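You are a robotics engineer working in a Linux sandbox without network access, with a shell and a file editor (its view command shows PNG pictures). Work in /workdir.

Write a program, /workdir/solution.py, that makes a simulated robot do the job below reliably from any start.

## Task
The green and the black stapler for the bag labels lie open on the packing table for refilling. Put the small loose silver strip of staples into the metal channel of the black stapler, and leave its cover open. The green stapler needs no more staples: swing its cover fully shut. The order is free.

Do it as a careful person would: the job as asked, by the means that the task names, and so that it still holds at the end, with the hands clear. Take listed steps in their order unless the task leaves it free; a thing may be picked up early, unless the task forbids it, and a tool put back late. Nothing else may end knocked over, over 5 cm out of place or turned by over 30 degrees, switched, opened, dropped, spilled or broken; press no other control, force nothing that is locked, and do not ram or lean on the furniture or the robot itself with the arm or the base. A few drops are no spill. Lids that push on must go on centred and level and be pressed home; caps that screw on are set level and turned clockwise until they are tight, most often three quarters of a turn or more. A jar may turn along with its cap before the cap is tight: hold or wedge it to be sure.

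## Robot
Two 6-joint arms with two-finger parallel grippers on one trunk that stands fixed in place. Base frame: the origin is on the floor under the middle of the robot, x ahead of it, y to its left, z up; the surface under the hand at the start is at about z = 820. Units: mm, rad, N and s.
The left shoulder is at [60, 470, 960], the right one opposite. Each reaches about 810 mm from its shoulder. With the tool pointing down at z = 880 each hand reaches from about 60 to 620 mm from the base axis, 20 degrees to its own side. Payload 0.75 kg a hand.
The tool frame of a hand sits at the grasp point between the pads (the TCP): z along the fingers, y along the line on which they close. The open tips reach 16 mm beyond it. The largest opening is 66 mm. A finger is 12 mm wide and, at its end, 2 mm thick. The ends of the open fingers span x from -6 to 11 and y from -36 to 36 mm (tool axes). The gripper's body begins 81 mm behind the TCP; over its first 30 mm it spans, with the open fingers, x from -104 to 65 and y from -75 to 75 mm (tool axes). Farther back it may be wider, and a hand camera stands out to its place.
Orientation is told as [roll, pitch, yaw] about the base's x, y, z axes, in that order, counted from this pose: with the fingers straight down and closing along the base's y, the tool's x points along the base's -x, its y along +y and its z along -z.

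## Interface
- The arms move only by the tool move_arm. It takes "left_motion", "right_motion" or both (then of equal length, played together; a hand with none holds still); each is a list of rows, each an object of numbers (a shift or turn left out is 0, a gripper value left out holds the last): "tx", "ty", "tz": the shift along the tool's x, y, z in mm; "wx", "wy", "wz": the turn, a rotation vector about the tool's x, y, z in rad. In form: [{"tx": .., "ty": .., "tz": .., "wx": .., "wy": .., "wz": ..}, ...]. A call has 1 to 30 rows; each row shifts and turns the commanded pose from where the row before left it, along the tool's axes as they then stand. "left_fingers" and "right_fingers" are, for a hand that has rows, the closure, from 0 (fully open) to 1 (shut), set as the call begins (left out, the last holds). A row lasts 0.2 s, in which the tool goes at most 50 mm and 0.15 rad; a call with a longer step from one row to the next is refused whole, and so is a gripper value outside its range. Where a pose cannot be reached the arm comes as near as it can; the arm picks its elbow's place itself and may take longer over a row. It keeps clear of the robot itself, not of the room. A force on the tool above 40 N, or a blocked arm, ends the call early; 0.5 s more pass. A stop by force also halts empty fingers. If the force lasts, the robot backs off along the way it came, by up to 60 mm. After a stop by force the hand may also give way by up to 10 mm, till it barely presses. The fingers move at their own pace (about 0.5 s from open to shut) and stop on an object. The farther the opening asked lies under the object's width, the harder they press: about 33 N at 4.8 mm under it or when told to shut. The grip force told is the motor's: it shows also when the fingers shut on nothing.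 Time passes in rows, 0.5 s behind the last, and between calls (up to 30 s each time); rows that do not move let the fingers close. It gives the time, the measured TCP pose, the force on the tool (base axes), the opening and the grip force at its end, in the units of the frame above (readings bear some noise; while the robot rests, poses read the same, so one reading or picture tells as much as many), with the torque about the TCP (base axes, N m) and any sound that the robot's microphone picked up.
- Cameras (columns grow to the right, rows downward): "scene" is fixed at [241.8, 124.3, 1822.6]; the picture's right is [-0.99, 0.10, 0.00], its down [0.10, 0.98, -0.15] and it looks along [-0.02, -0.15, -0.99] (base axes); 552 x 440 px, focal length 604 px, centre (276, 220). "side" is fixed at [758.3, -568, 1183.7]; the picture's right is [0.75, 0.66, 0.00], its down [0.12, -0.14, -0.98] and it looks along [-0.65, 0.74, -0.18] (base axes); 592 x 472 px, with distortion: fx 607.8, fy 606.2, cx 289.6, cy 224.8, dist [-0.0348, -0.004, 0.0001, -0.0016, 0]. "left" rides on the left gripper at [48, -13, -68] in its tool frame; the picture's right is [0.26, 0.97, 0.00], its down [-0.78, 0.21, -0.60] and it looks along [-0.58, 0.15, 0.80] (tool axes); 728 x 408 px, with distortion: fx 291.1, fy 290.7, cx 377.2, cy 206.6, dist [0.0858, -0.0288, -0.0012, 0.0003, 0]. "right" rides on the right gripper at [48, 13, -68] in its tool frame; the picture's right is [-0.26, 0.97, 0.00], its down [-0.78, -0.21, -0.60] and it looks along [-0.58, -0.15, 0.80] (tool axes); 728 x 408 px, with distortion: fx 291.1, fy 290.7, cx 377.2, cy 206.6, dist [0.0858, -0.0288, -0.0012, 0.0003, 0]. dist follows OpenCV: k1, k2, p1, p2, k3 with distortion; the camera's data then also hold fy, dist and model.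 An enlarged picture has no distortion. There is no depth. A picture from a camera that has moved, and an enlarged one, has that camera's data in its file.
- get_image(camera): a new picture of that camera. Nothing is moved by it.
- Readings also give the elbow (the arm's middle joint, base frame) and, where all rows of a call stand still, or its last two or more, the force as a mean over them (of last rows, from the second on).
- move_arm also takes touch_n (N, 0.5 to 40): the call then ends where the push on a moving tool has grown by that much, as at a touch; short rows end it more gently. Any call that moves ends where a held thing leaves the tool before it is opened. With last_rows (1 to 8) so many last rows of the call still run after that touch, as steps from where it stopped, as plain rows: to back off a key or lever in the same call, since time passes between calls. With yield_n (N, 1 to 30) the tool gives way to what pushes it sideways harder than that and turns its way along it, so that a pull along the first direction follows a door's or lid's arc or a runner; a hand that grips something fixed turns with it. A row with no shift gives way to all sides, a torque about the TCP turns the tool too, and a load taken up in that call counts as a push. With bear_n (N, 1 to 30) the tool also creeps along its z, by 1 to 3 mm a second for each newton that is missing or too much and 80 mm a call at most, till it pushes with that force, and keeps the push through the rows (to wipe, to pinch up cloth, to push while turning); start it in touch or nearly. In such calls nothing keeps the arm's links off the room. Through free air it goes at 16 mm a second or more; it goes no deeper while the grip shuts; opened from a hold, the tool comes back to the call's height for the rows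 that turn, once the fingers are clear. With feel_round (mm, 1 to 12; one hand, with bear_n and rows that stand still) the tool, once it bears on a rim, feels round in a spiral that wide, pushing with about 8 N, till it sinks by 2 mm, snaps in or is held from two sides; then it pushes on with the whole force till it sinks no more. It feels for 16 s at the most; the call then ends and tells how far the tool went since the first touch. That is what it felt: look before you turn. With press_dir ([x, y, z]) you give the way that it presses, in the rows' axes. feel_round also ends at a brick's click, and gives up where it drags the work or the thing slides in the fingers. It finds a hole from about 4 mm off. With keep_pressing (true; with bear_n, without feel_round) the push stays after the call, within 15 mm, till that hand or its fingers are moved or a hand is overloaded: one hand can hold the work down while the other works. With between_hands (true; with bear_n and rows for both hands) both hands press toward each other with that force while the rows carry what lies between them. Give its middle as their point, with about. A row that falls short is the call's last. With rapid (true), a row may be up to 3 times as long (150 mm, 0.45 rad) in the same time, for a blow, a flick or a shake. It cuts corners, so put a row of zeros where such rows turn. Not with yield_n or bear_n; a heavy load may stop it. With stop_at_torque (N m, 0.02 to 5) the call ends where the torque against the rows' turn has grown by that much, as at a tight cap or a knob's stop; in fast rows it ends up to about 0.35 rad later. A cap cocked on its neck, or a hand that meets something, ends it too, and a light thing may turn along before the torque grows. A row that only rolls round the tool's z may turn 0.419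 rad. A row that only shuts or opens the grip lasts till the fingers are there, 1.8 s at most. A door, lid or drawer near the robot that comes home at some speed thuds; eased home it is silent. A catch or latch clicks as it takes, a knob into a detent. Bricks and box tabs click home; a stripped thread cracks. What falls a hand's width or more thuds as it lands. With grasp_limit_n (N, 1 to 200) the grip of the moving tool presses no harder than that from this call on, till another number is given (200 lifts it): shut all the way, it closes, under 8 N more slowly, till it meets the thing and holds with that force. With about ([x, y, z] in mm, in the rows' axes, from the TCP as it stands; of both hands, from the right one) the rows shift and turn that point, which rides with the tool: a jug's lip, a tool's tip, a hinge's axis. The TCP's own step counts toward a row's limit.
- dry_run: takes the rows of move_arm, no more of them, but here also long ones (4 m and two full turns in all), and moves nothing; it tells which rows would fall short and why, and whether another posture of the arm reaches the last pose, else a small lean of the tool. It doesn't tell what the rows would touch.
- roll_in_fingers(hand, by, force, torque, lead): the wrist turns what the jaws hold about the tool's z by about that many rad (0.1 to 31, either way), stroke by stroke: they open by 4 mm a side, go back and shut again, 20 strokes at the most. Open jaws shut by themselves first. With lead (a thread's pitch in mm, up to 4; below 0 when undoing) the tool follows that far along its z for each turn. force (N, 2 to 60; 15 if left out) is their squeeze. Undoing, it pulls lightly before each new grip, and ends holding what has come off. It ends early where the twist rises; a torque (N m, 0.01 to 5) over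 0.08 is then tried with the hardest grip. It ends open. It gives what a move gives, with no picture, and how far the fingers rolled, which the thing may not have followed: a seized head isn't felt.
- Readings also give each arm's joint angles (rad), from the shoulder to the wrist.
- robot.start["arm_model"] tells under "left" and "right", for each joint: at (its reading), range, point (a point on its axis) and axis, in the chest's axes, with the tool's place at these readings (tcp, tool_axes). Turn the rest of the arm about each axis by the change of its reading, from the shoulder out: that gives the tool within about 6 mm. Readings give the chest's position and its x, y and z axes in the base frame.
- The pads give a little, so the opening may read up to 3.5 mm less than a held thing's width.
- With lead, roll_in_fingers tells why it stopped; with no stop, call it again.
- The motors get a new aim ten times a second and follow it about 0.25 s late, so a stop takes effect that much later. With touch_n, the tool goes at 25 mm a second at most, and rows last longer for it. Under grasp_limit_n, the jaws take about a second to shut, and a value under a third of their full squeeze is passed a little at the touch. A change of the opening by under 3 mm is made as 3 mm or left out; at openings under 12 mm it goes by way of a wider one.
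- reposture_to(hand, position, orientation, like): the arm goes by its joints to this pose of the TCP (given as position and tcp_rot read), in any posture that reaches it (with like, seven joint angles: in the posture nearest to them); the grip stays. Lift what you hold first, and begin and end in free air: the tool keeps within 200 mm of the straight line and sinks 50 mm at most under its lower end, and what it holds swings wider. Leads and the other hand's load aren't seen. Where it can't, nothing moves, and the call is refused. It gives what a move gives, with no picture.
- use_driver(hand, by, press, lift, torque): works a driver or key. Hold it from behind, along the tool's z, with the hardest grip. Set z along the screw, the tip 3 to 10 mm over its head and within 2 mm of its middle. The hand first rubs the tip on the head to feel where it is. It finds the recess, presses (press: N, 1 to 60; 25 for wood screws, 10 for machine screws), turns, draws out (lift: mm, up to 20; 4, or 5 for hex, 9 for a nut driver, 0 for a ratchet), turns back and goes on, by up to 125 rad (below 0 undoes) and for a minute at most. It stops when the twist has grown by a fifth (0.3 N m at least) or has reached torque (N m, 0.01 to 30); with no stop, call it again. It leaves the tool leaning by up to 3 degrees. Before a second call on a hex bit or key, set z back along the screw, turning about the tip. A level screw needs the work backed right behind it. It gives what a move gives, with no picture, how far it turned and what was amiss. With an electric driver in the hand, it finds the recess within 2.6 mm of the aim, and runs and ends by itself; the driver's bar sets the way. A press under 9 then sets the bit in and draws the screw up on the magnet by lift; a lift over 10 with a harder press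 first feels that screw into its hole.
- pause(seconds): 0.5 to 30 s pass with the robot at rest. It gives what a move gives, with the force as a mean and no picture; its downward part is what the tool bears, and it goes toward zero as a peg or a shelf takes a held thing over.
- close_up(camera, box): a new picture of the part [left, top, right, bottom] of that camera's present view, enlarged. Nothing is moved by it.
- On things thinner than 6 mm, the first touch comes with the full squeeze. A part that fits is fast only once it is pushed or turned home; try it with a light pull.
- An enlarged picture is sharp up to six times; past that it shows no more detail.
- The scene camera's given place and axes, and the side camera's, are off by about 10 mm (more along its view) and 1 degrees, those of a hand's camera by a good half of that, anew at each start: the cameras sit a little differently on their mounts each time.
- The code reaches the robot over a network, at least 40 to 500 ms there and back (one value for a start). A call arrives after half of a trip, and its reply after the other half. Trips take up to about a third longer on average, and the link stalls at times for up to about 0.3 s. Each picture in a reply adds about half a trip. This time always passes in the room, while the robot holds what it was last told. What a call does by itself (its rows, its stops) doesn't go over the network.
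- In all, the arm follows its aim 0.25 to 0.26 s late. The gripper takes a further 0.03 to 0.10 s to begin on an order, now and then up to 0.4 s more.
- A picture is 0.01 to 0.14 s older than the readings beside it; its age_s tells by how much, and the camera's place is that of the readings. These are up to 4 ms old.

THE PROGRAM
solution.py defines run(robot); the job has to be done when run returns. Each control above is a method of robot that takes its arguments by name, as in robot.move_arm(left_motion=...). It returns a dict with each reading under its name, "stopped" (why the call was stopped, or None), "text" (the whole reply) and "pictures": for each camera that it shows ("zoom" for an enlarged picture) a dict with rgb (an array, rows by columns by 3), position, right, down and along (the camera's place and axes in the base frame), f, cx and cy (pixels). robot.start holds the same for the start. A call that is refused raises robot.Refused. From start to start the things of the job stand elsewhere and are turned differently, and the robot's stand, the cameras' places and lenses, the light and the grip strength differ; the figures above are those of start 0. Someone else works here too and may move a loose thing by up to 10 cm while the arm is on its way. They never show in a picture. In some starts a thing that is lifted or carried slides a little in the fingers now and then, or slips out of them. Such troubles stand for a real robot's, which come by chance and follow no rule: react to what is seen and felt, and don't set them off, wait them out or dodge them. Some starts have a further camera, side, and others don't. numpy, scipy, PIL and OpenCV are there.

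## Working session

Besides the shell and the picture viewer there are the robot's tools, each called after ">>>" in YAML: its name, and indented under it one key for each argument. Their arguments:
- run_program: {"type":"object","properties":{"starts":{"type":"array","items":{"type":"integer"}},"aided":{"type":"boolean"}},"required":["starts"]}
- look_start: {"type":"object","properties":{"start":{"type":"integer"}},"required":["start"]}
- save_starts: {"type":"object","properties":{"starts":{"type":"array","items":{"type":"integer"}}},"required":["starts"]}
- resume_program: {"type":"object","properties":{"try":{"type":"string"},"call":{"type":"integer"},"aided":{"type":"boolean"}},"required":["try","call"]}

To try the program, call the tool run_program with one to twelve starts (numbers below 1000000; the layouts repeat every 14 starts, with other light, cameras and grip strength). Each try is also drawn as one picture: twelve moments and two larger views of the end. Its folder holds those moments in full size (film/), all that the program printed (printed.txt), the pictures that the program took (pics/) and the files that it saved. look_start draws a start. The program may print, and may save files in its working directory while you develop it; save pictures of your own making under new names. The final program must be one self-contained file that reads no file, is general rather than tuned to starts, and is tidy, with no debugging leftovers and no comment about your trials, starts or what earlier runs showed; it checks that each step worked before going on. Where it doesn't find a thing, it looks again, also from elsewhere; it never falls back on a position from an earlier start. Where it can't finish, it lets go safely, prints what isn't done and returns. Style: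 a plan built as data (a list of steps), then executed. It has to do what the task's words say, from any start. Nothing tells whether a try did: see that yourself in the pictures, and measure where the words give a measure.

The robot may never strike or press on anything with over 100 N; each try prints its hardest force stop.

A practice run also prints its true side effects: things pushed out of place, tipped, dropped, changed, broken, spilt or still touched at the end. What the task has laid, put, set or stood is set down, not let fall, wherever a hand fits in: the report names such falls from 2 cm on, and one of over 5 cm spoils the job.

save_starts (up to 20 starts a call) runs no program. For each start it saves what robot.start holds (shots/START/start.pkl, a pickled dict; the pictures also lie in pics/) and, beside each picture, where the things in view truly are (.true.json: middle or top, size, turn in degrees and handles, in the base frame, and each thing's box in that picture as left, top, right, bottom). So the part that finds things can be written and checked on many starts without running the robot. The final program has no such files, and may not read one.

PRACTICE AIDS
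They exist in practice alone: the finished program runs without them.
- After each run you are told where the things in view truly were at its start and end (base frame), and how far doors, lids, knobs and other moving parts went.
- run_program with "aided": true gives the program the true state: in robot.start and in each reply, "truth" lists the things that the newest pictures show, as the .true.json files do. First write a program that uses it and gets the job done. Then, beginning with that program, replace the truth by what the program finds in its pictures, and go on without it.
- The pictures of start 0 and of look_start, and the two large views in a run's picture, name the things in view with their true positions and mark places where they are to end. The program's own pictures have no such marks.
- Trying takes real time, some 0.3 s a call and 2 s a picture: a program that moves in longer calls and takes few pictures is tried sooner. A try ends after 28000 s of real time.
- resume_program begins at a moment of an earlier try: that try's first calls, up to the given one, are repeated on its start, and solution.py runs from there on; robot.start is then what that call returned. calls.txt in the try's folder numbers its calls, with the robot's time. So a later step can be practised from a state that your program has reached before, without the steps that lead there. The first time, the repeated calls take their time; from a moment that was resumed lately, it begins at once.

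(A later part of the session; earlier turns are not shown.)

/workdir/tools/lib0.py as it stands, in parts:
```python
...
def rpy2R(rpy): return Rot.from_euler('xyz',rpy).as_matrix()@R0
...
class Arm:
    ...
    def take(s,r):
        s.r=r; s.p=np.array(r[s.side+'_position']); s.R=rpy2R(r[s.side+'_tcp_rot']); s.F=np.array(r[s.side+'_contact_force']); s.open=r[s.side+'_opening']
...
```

View /workdir/view/a.png

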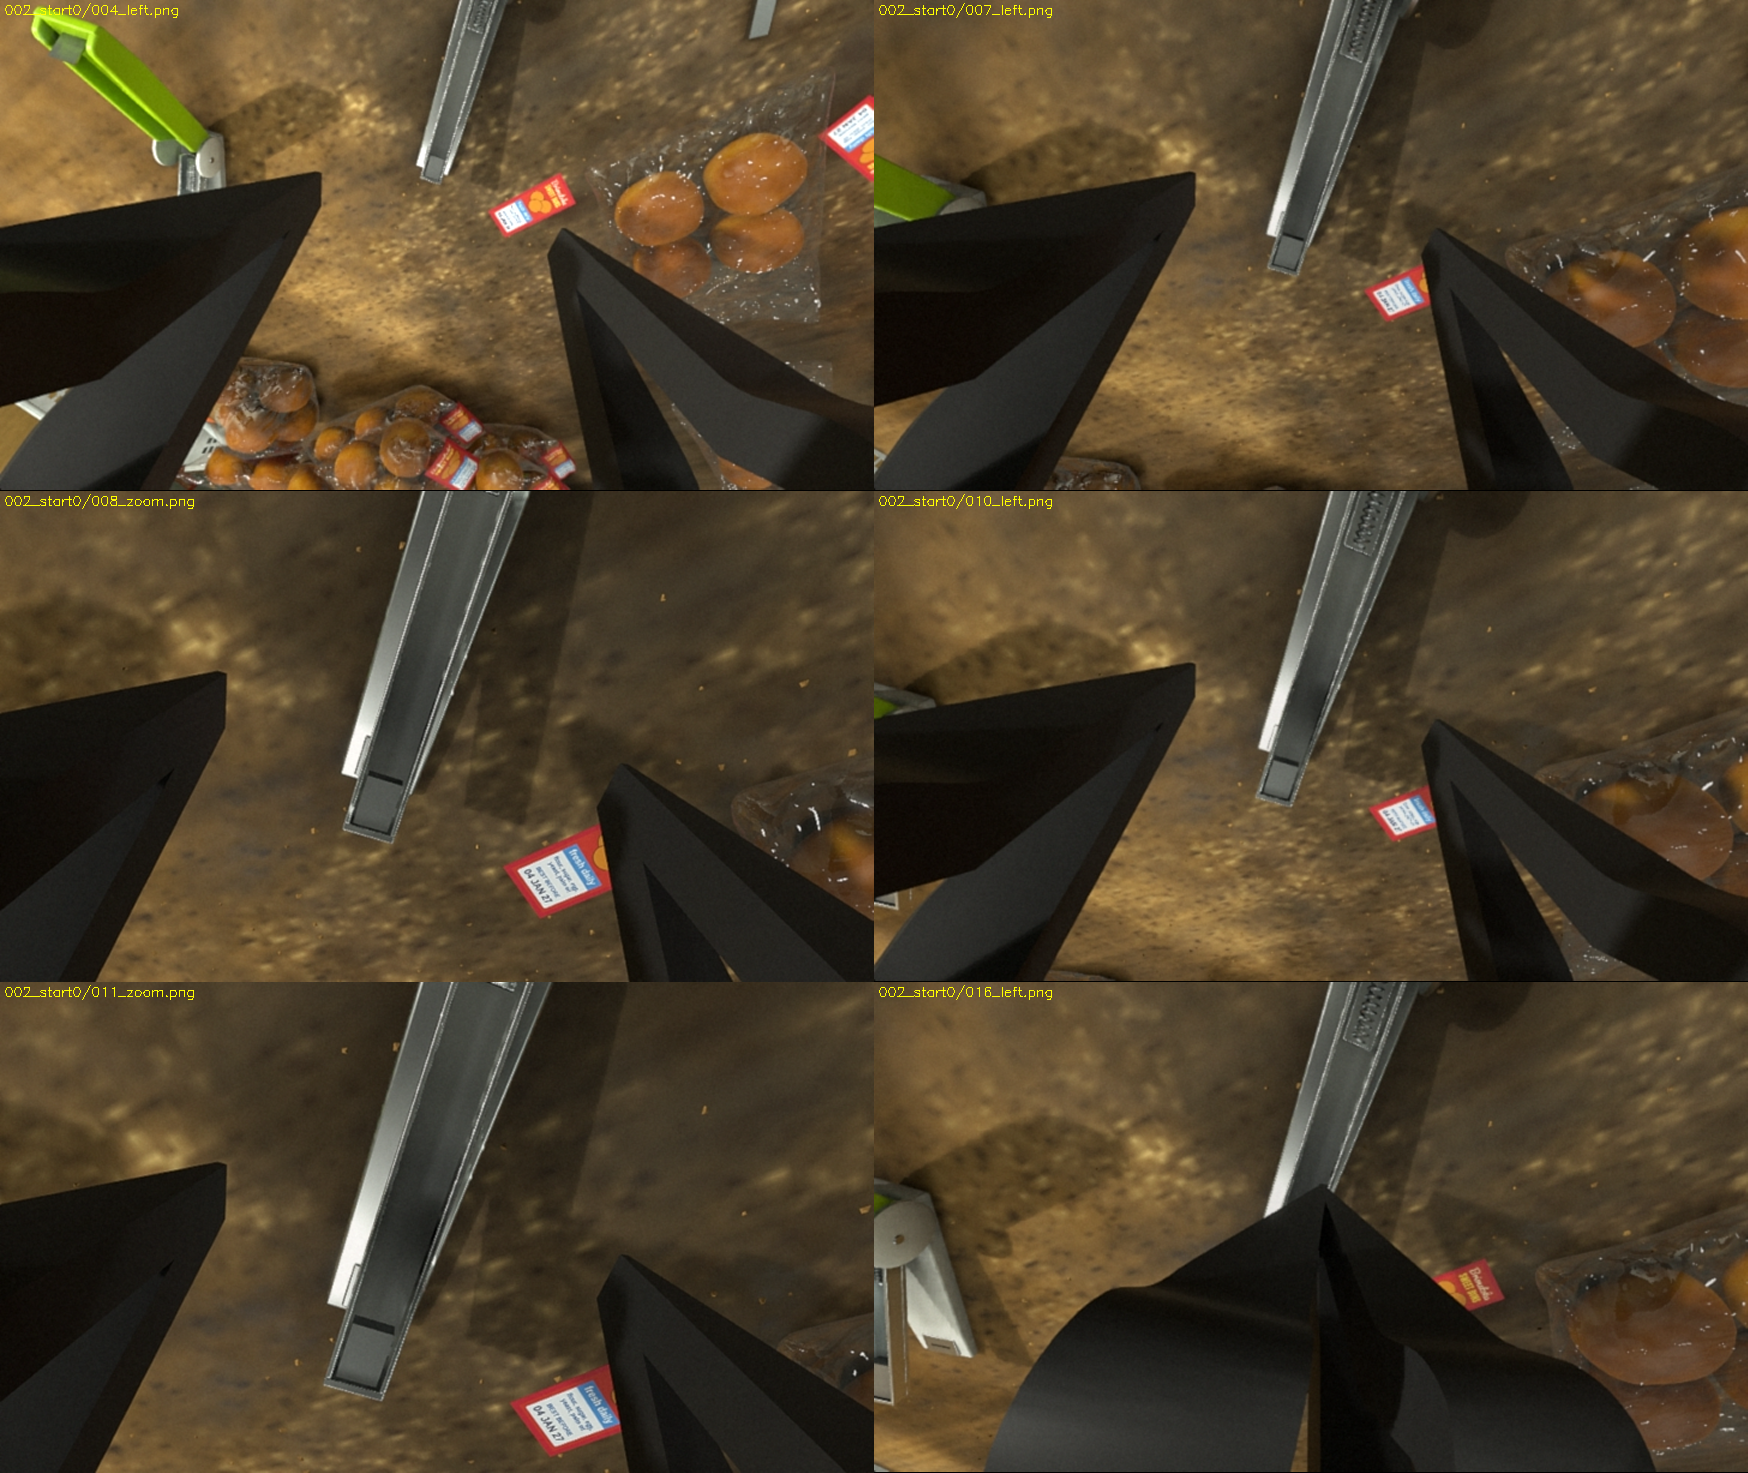

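View /workdir/view/b.png

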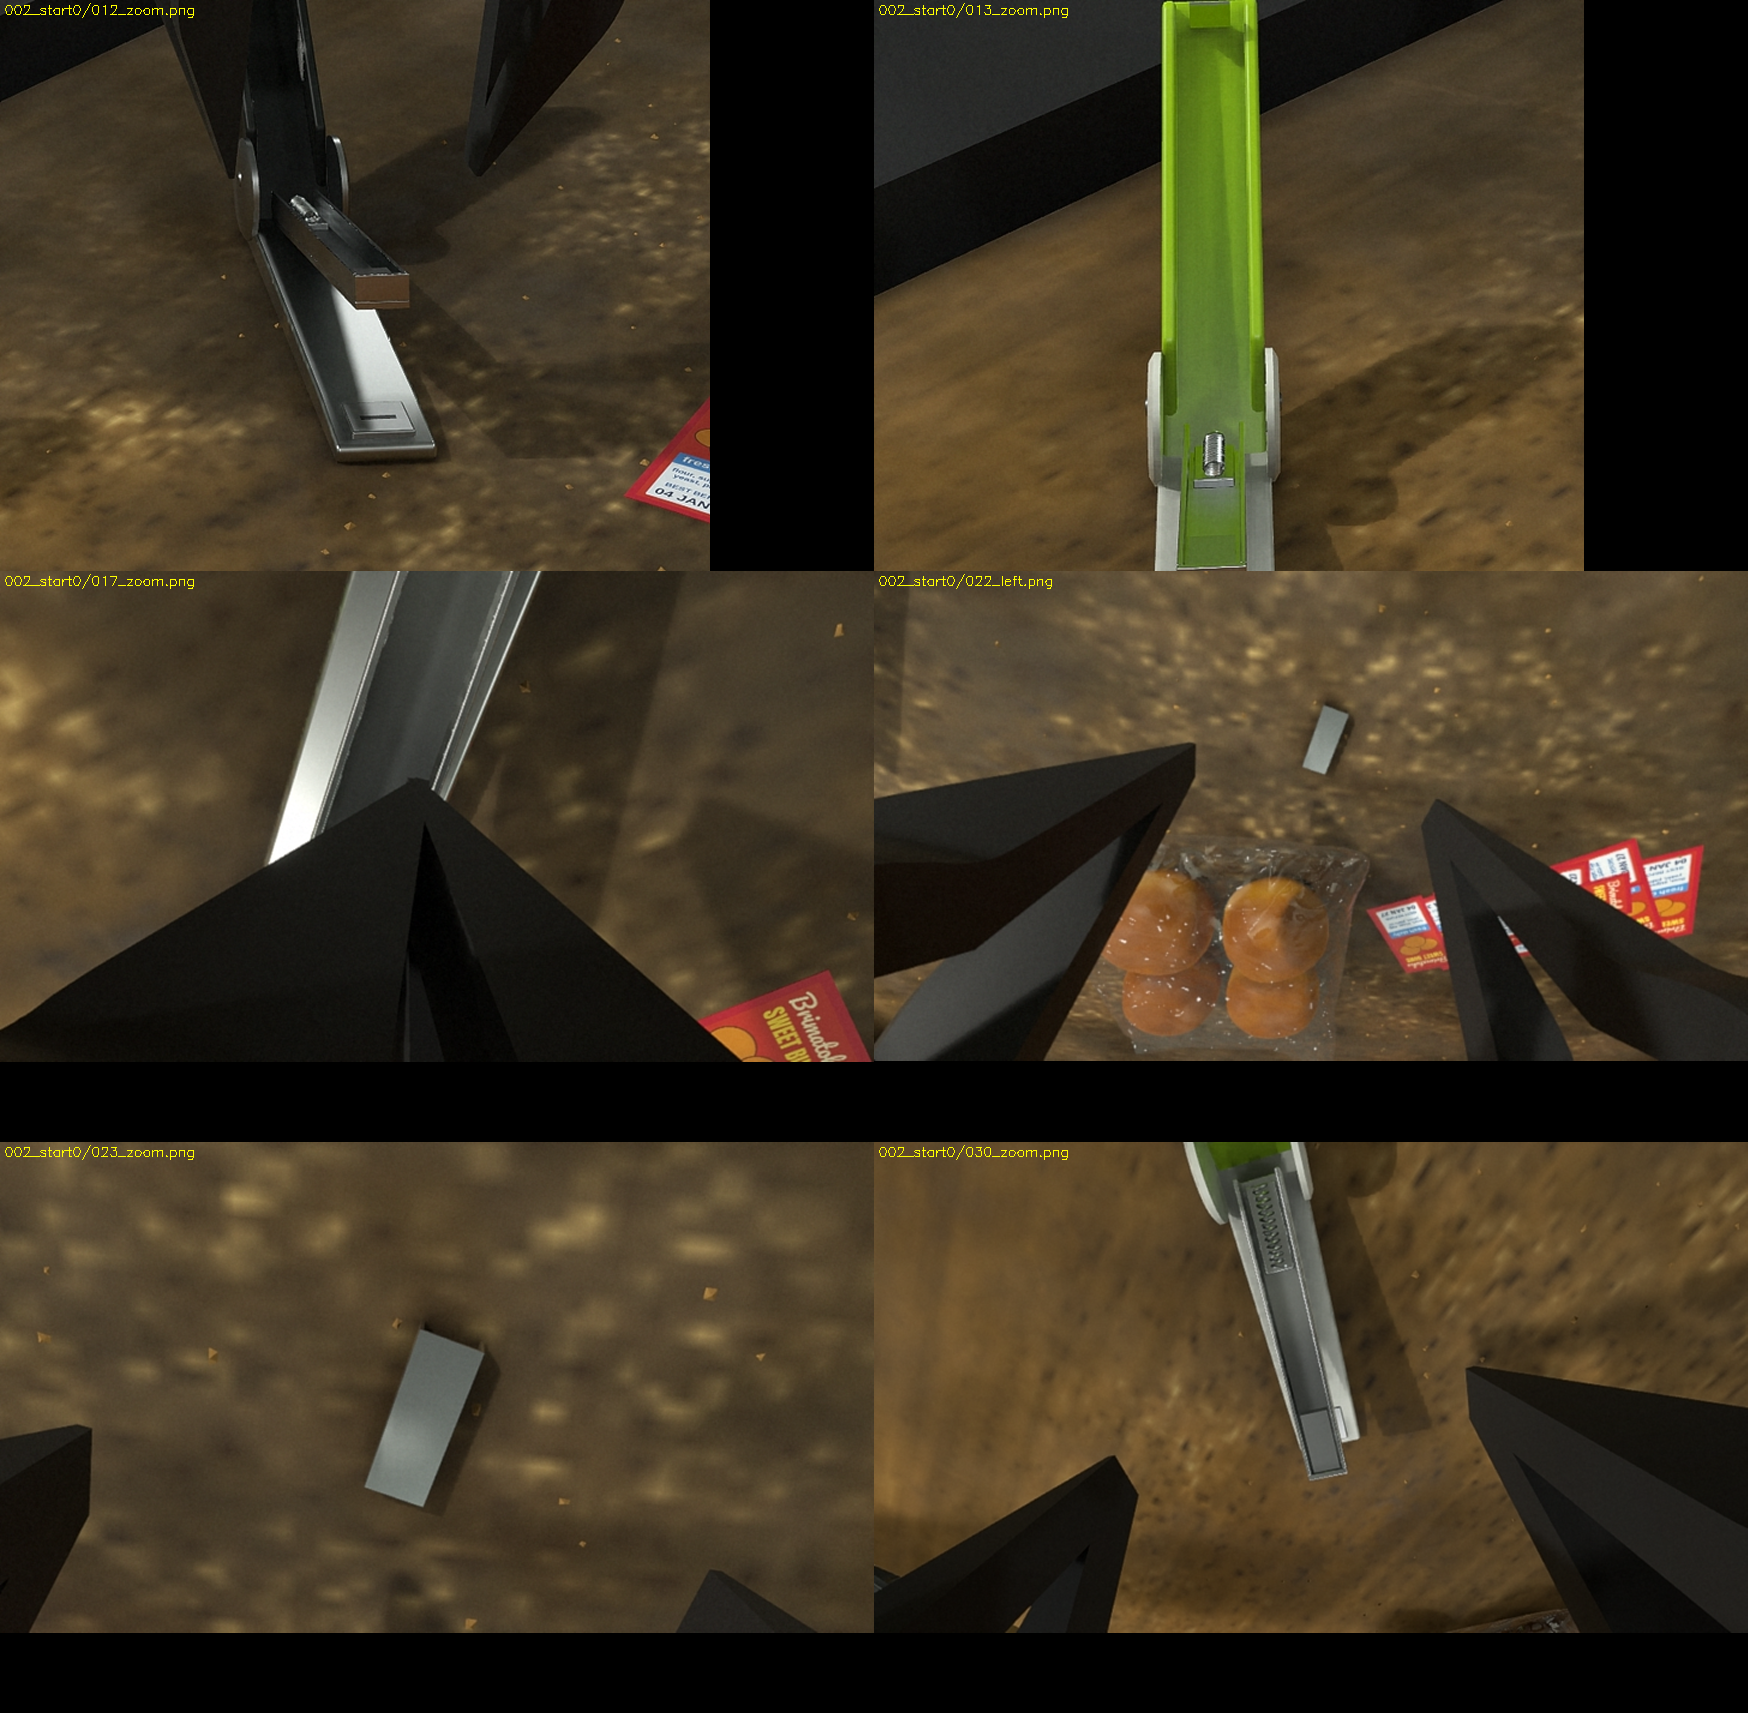

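```bash
cd /workdir; cat >> tools/lib0.py <<'E'
J6=[0,1,3,4,5,6]
class Chain:
    def __init__(s,start,side):
        m=start['arm_model'][side]; o=np.array(start['chest position']); C=np.array(start['chest axes']).T
        s.at=np.array(m['at'])[J6]; s.rng=np.array(m['range'])[J6]
        s.pt=(np.array(m['point'])[J6]@C.T)+o; s.ax=np.array(m['axis'])[J6]@C.T; s.ax/=np.linalg.norm(s.ax,axis=1)[:,None]
        s.tcp=C@np.array(m['tcp'])+o; s.R=Rot.from_matrix(C@np.array(m['tool_axes']).T).as_matrix()
    def fk(s,q):
        R=np.eye(3); t=np.zeros(3); P=[];A=[]
        for i in range(6):
            P.append(R@s.pt[i]+t); A.append(R@s.ax[i])
            Q=cv2.Rodrigues(s.ax[i]*(q[i]-s.at[i]))[0]
            t=t+R@(s.pt[i]-Q@s.pt[i]); R=R@Q
        p=R@s.tcp+t; P=np.array(P); A=np.array(A)
        return p,R@s.R,np.vstack([np.cross(A,p-P).T,A.T])
    def ik(s,p,R,q):
        q=np.array(q,float); W=np.array([1,1,1,200,200,200.])
        for _ in range(60):
            a,B,J=s.fk(q); e=np.r_[p-a,cv2.Rodrigues(R@B.T)[0].ravel()]*W
            if np.linalg.norm(e)<1e-3: break
            J=J*W[:,None]; d=np.linalg.solve(J.T@J+np.eye(6)*4,J.T@e); q+=d*min(1,0.3/np.abs(d).max())
        return q,np.linalg.norm(e)
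E
cat tools/lib0.py > solution.py; cat >> solution.py <<'E'
def run(robot):
    np.set_printoptions(precision=1,suppress=True,linewidth=200)
    L=Arm(robot,'left'); K=Chain(robot.start,'left')
    R=rpy2R([0,-0.24,-np.pi/4]); p=np.array([382,28,1000.])
    r=robot.reposture_to(hand='left',position=list(p),orientation=[0,-0.24,-np.pi/4]); L.take(r); L.cp=p; L.cR=R
    print(r['text'])
    log=[]
    def rep(tag):
        q=np.array(L.r['left_joint angles'])[J6]; qc,e=K.ik(L.cp,L.cR,q); qm,_=K.ik(L.p,L.R,q); a,B,J=K.fk(q)
        tau=J.T@np.r_[L.F/1000,L.r['left_wrist_torque']]
        print(tag,'t',L.r['clock'],'qm',qm*1000,'lag',(qc-qm)*1000,'tau',np.round(tau,2).tolist(),'fk-p',a-L.p)
        return qc
    def go(p,R,**k):
        rows=L.rows(p,R,30,**k); L.take(robot.move_arm(left_motion=rows)); L.cp=np.array(p,float); L.cR=R
    rep('start')
    go([382,28,930],R); qc=rep('down')
    for k in range(3):
        L.take(robot.pause(seconds=1)); rep('pause')
    for k in range(2):
        go(L.cp,L.cR); rep('zero')
    for j,st in enumerate([0.001,0.008,0.008,0.005,0.005,0.005]):
        for sg in [1]*6+[-1]*8:
            qc=qc.copy(); qc[j]+=sg*st; a,B,_=K.fk(qc); go(a,B); rep('j%d %+d'%(j,sg))
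E
```

```text
(no output)
```

>>> run_program:
  starts: [0]

```text
start 0: the program ran to its end; ended at 100 s after 91 calls; force stops 0; side effects: none; picture: runs/003_start0/film.png
truly, at the start (base frame, mm): staple strip middle [419.0, 202.0, 822.0], turned 165.0 degrees; black stapler staple channel top [382.0, 28.0, 848.0], turned -45.0 degrees; green stapler cover middle [300.0, -120.0, 865.0], turned to 125.0 degrees (shut 4.0, open 125.0); black stapler cover middle [295.0, 115.0, 872.0], turned to 125.0 degrees (shut 4.0, open 125.0); black stapler magazine middle [372.0, 38.0, 845.0], turned to 14.0 degrees (shut 14.0, open 0.0); black stapler middle [369.0, 41.0, 835.0], turned -45.0 degrees; green stapler magazine middle [365.0, -185.0, 843.0], turned to 14.0 degrees (shut 14.0, open 0.0); green stapler middle [362.0, -182.0, 835.0], turned -45.0 degrees; paper label middle [482.0, 48.0, 820.0], its own corners [[470.0, 16.0, 820.0], [500.0, 19.0, 820.0], [494.0, 80.0, 820.0], [464.0, 77.0, 820.0]], 100% lying open; sweet bun middle [514.0, 131.0, 839.0]; sweet bun middle [513.0, 188.0, 838.0]; sweet bun middle [571.0, 129.0, 839.0]; open film bag middle [571.0, 157.0, 835.0]; sweet bun middle [571.0, 187.0, 839.0]; paper label middle [493.0, 305.0, 821.0], its own corners [[492.0, 339.0, 821.0], [465.0, 325.0, 821.0], [494.0, 270.0, 820.0], [521.0, 285.0, 820.0]], 100% lying open; paper label middle [532.0, 262.0, 821.0], its own corners [[498.0, 258.0, 821.0], [514.0, 233.0, 820.0], [566.0, 266.0, 820.0], [550.0, 291.0, 821.0]], 100% lying open
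truly, at the end (base frame, mm): staple strip middle [419.0, 202.0, 822.0], turned 165.0 degrees; black stapler staple channel top [382.0, 28.0, 848.0], turned -45.0 degrees; green stapler cover middle [300.0, -120.0, 865.0], turned to 125.0 degrees (shut 4.0, open 125.0); black stapler magazine middle [372.0, 38.0, 845.0], turned to 14.0 degrees (shut 14.0, open 0.0); black stapler middle [369.0, 41.0, 835.0], turned -45.0 degrees; black stapler cover middle [295.0, 115.0, 872.0], turned to 125.0 degrees (shut 4.0, open 125.0); paper label middle [482.0, 48.0, 820.0], its own corners [[470.0, 16.0, 820.0], [500.0, 19.0, 820.0], [494.0, 80.0, 820.0], [464.0, 77.0, 820.0]], 100% lying open; sweet bun middle [514.0, 131.0, 839.0]; sweet bun middle [513.0, 188.0, 838.0]; sweet bun middle [571.0, 129.0, 839.0]; green stapler middle [362.0, -182.0, 835.0], turned -45.0 degrees; green stapler magazine middle [365.0, -185.0, 843.0], turned to 14.0 degrees (shut 14.0, open 0.0); open film bag middle [571.0, 157.0, 835.0]; sweet bun middle [571.0, 187.0, 839.0]; paper label middle [532.0, 262.0, 821.0], its own corners [[498.0, 258.0, 821.0], [514.0, 233.0, 820.0], [566.0, 266.0, 820.0], [550.0, 291.0, 821.0]], 100% lying open; paper label middle [526.0, 278.0, 821.0], its own corners [[493.0, 269.0, 821.0], [512.0, 246.0, 820.0], [559.0, 286.0, 820.0], [540.0, 309.0, 821.0]], 100% lying open
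truly, parts that move: green stapler cover turns from 4 (shut) to 125 (open) degrees: 125 at the start, 125 to 125 on the way, 125 at the end; black stapler cover turns from 4 (shut) to 125 (open) degrees: 125 at the start, 125 to 125 on the way, 125 at the end; black stapler magazine turns from 14 (shut) to 0 (open) degrees: 14 at the start, 14 to 14 on the way, 14 at the end; green stapler magazine turns from 14 (shut) to 0 (open) degrees: 14 at the start, 14 to 14 on the way, 14 at the end
 -1 t 84.8 qm [ 953.3  561.7 1217.8  -54.7 1130.2  182.5] lag [  0.6 -32.6  -1.    0.  -12.1   1.6] tau [0.09, 2.46, 3.61, 0.03, 1.92, -0.0] fk-p [-0.   0.1  0.8]
j5 +1 t 85.9 qm [ 952.7  561.  1217.5  -53.8 1130.2  186.4] lag [  1.1 -31.9  -0.7  -0.9 -12.    2.8] tau [-0.26, 1.75, 1.59, -0.16, 0.82, -0.09] fk-p [-0.2  0.1  0.3]
j5 +1 t 86.9 qm [ 952.9  560.2 1218.1  -54.3 1128.3  186.8] lag [  0.9 -31.1  -1.3  -0.4 -10.2   7.4] tau [-0.01, 1.36, 1.26, -0.02, 0.68, -0.07] fk-p [-0.1 -0.1  0.7]
j5 +1 t 88.0 qm [ 953.7  560.4 1216.5  -54.7 1126.8  194.6] lag [  0.1 -31.3   0.3   0.   -8.7   4.6] tau [-0.02, 0.81, 0.16, -0.04, 0.06, -0.03] fk-p [0.3 0.1 0.4]
j5 +1 t 89.0 qm [ 953.   561.2 1214.9  -52.6 1127.3  193.8] lag [  0.9 -32.1   1.9  -2.1  -9.2  10.4] tau [0.36, -0.72, -2.52, -0.04, -1.5, -0.08] fk-p [0.2 0.1 0.3]
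j5 +1 t 90.0 qm [ 953.1  560.2 1217.   -53.  1119.1  202. ] lag [  0.8 -31.1  -0.2  -1.6  -1.    7.2] tau [-0.12, 0.38, -0.61, -0.14, -0.76, -0.05] fk-p [ 0.4 -0.1  0.5]
j5 +1 t 91.1 qm [ 953.   559.7 1217.3  -53.3 1120.4  204. ] lag [  0.8 -30.6  -0.5  -1.3  -2.3  10.2] tau [0.49, 1.0, 1.55, 0.05, 0.59, -0.07] fk-p [ 0.2 -0.1  0.3]
j5 -1 t 92.2 qm [ 953.2  560.4 1215.4  -53.9 1122.8  207.3] lag [  0.6 -31.3   1.4  -0.7  -4.7   1.9] tau [0.17, 1.48, 1.71, -0.03, 0.52, -0.11] fk-p [0.1 0.1 0. ]
j5 -1 t 93.2 qm [ 953.2  559.9 1215.9  -54.1 1120.8  206.4] lag [  0.7 -30.8   0.9  -0.6  -2.7  -2.2] tau [-0.25, -1.26, -3.69, -0.06, -2.22, 0.02] fk-p [ 0.   0.1 -0.1]
j5 -1 t 94.2 qm [ 952.9  559.8 1218.   -53.4 1116.5  198.1] lag [  1.  -30.7  -1.2  -1.2   1.6   1.1] tau [0.58, -1.88, -5.54, 0.09, -3.45, 0.06] fk-p [ 0.2 -0.3  0.5]
j5 -1 t 95.3 qm [ 952.9  559.4 1219.1  -53.5 1115.9  198.2] lag [  0.9 -30.3  -2.3  -1.2   2.3  -4. ] tau [0.17, -1.77, -5.21, -0.0, -3.23, 0.07] fk-p [ 0.   0.1 -0.1]
j5 -1 t 96.3 qm [ 952.6  559.1 1219.6  -53.5 1125.8  190.1] lag [  1.3 -30.   -2.8  -1.2  -7.7  -0.9] tau [0.13, 3.29, 5.32, 0.17, 2.68, 0.08] fk-p [-0.2  0.  -0.1]
j5 -1 t 97.4 qm [ 952.8  558.7 1219.2  -54.3 1125.7  184.8] lag [  1.  -29.6  -2.4  -0.3  -7.6  -0.6] tau [-0.06, 1.86, 2.48, 0.12, 1.22, 0.07] fk-p [ 0.  -0.3  0.2]
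j5 -1 t 98.4 qm [ 953.2  559.3 1216.8  -54.4 1127.6  185.1] lag [  0.7 -30.2   0.   -0.3  -9.4  -5.9] tau [-0.19, 1.44, 1.69, 0.02, 0.78, 0.04] fk-p [ 0.   0.  -0.2]
j5 -1 t 99.4 qm [ 953.1  559.4 1216.2  -54.7 1128.   178.4] lag [  0.7 -30.3   0.6   0.   -9.8  -4.2] tau [-0.03, 0.01, -0.84, 0.04, -0.47, 0.02] fk-p [-0.1  0.  -0.3]
```

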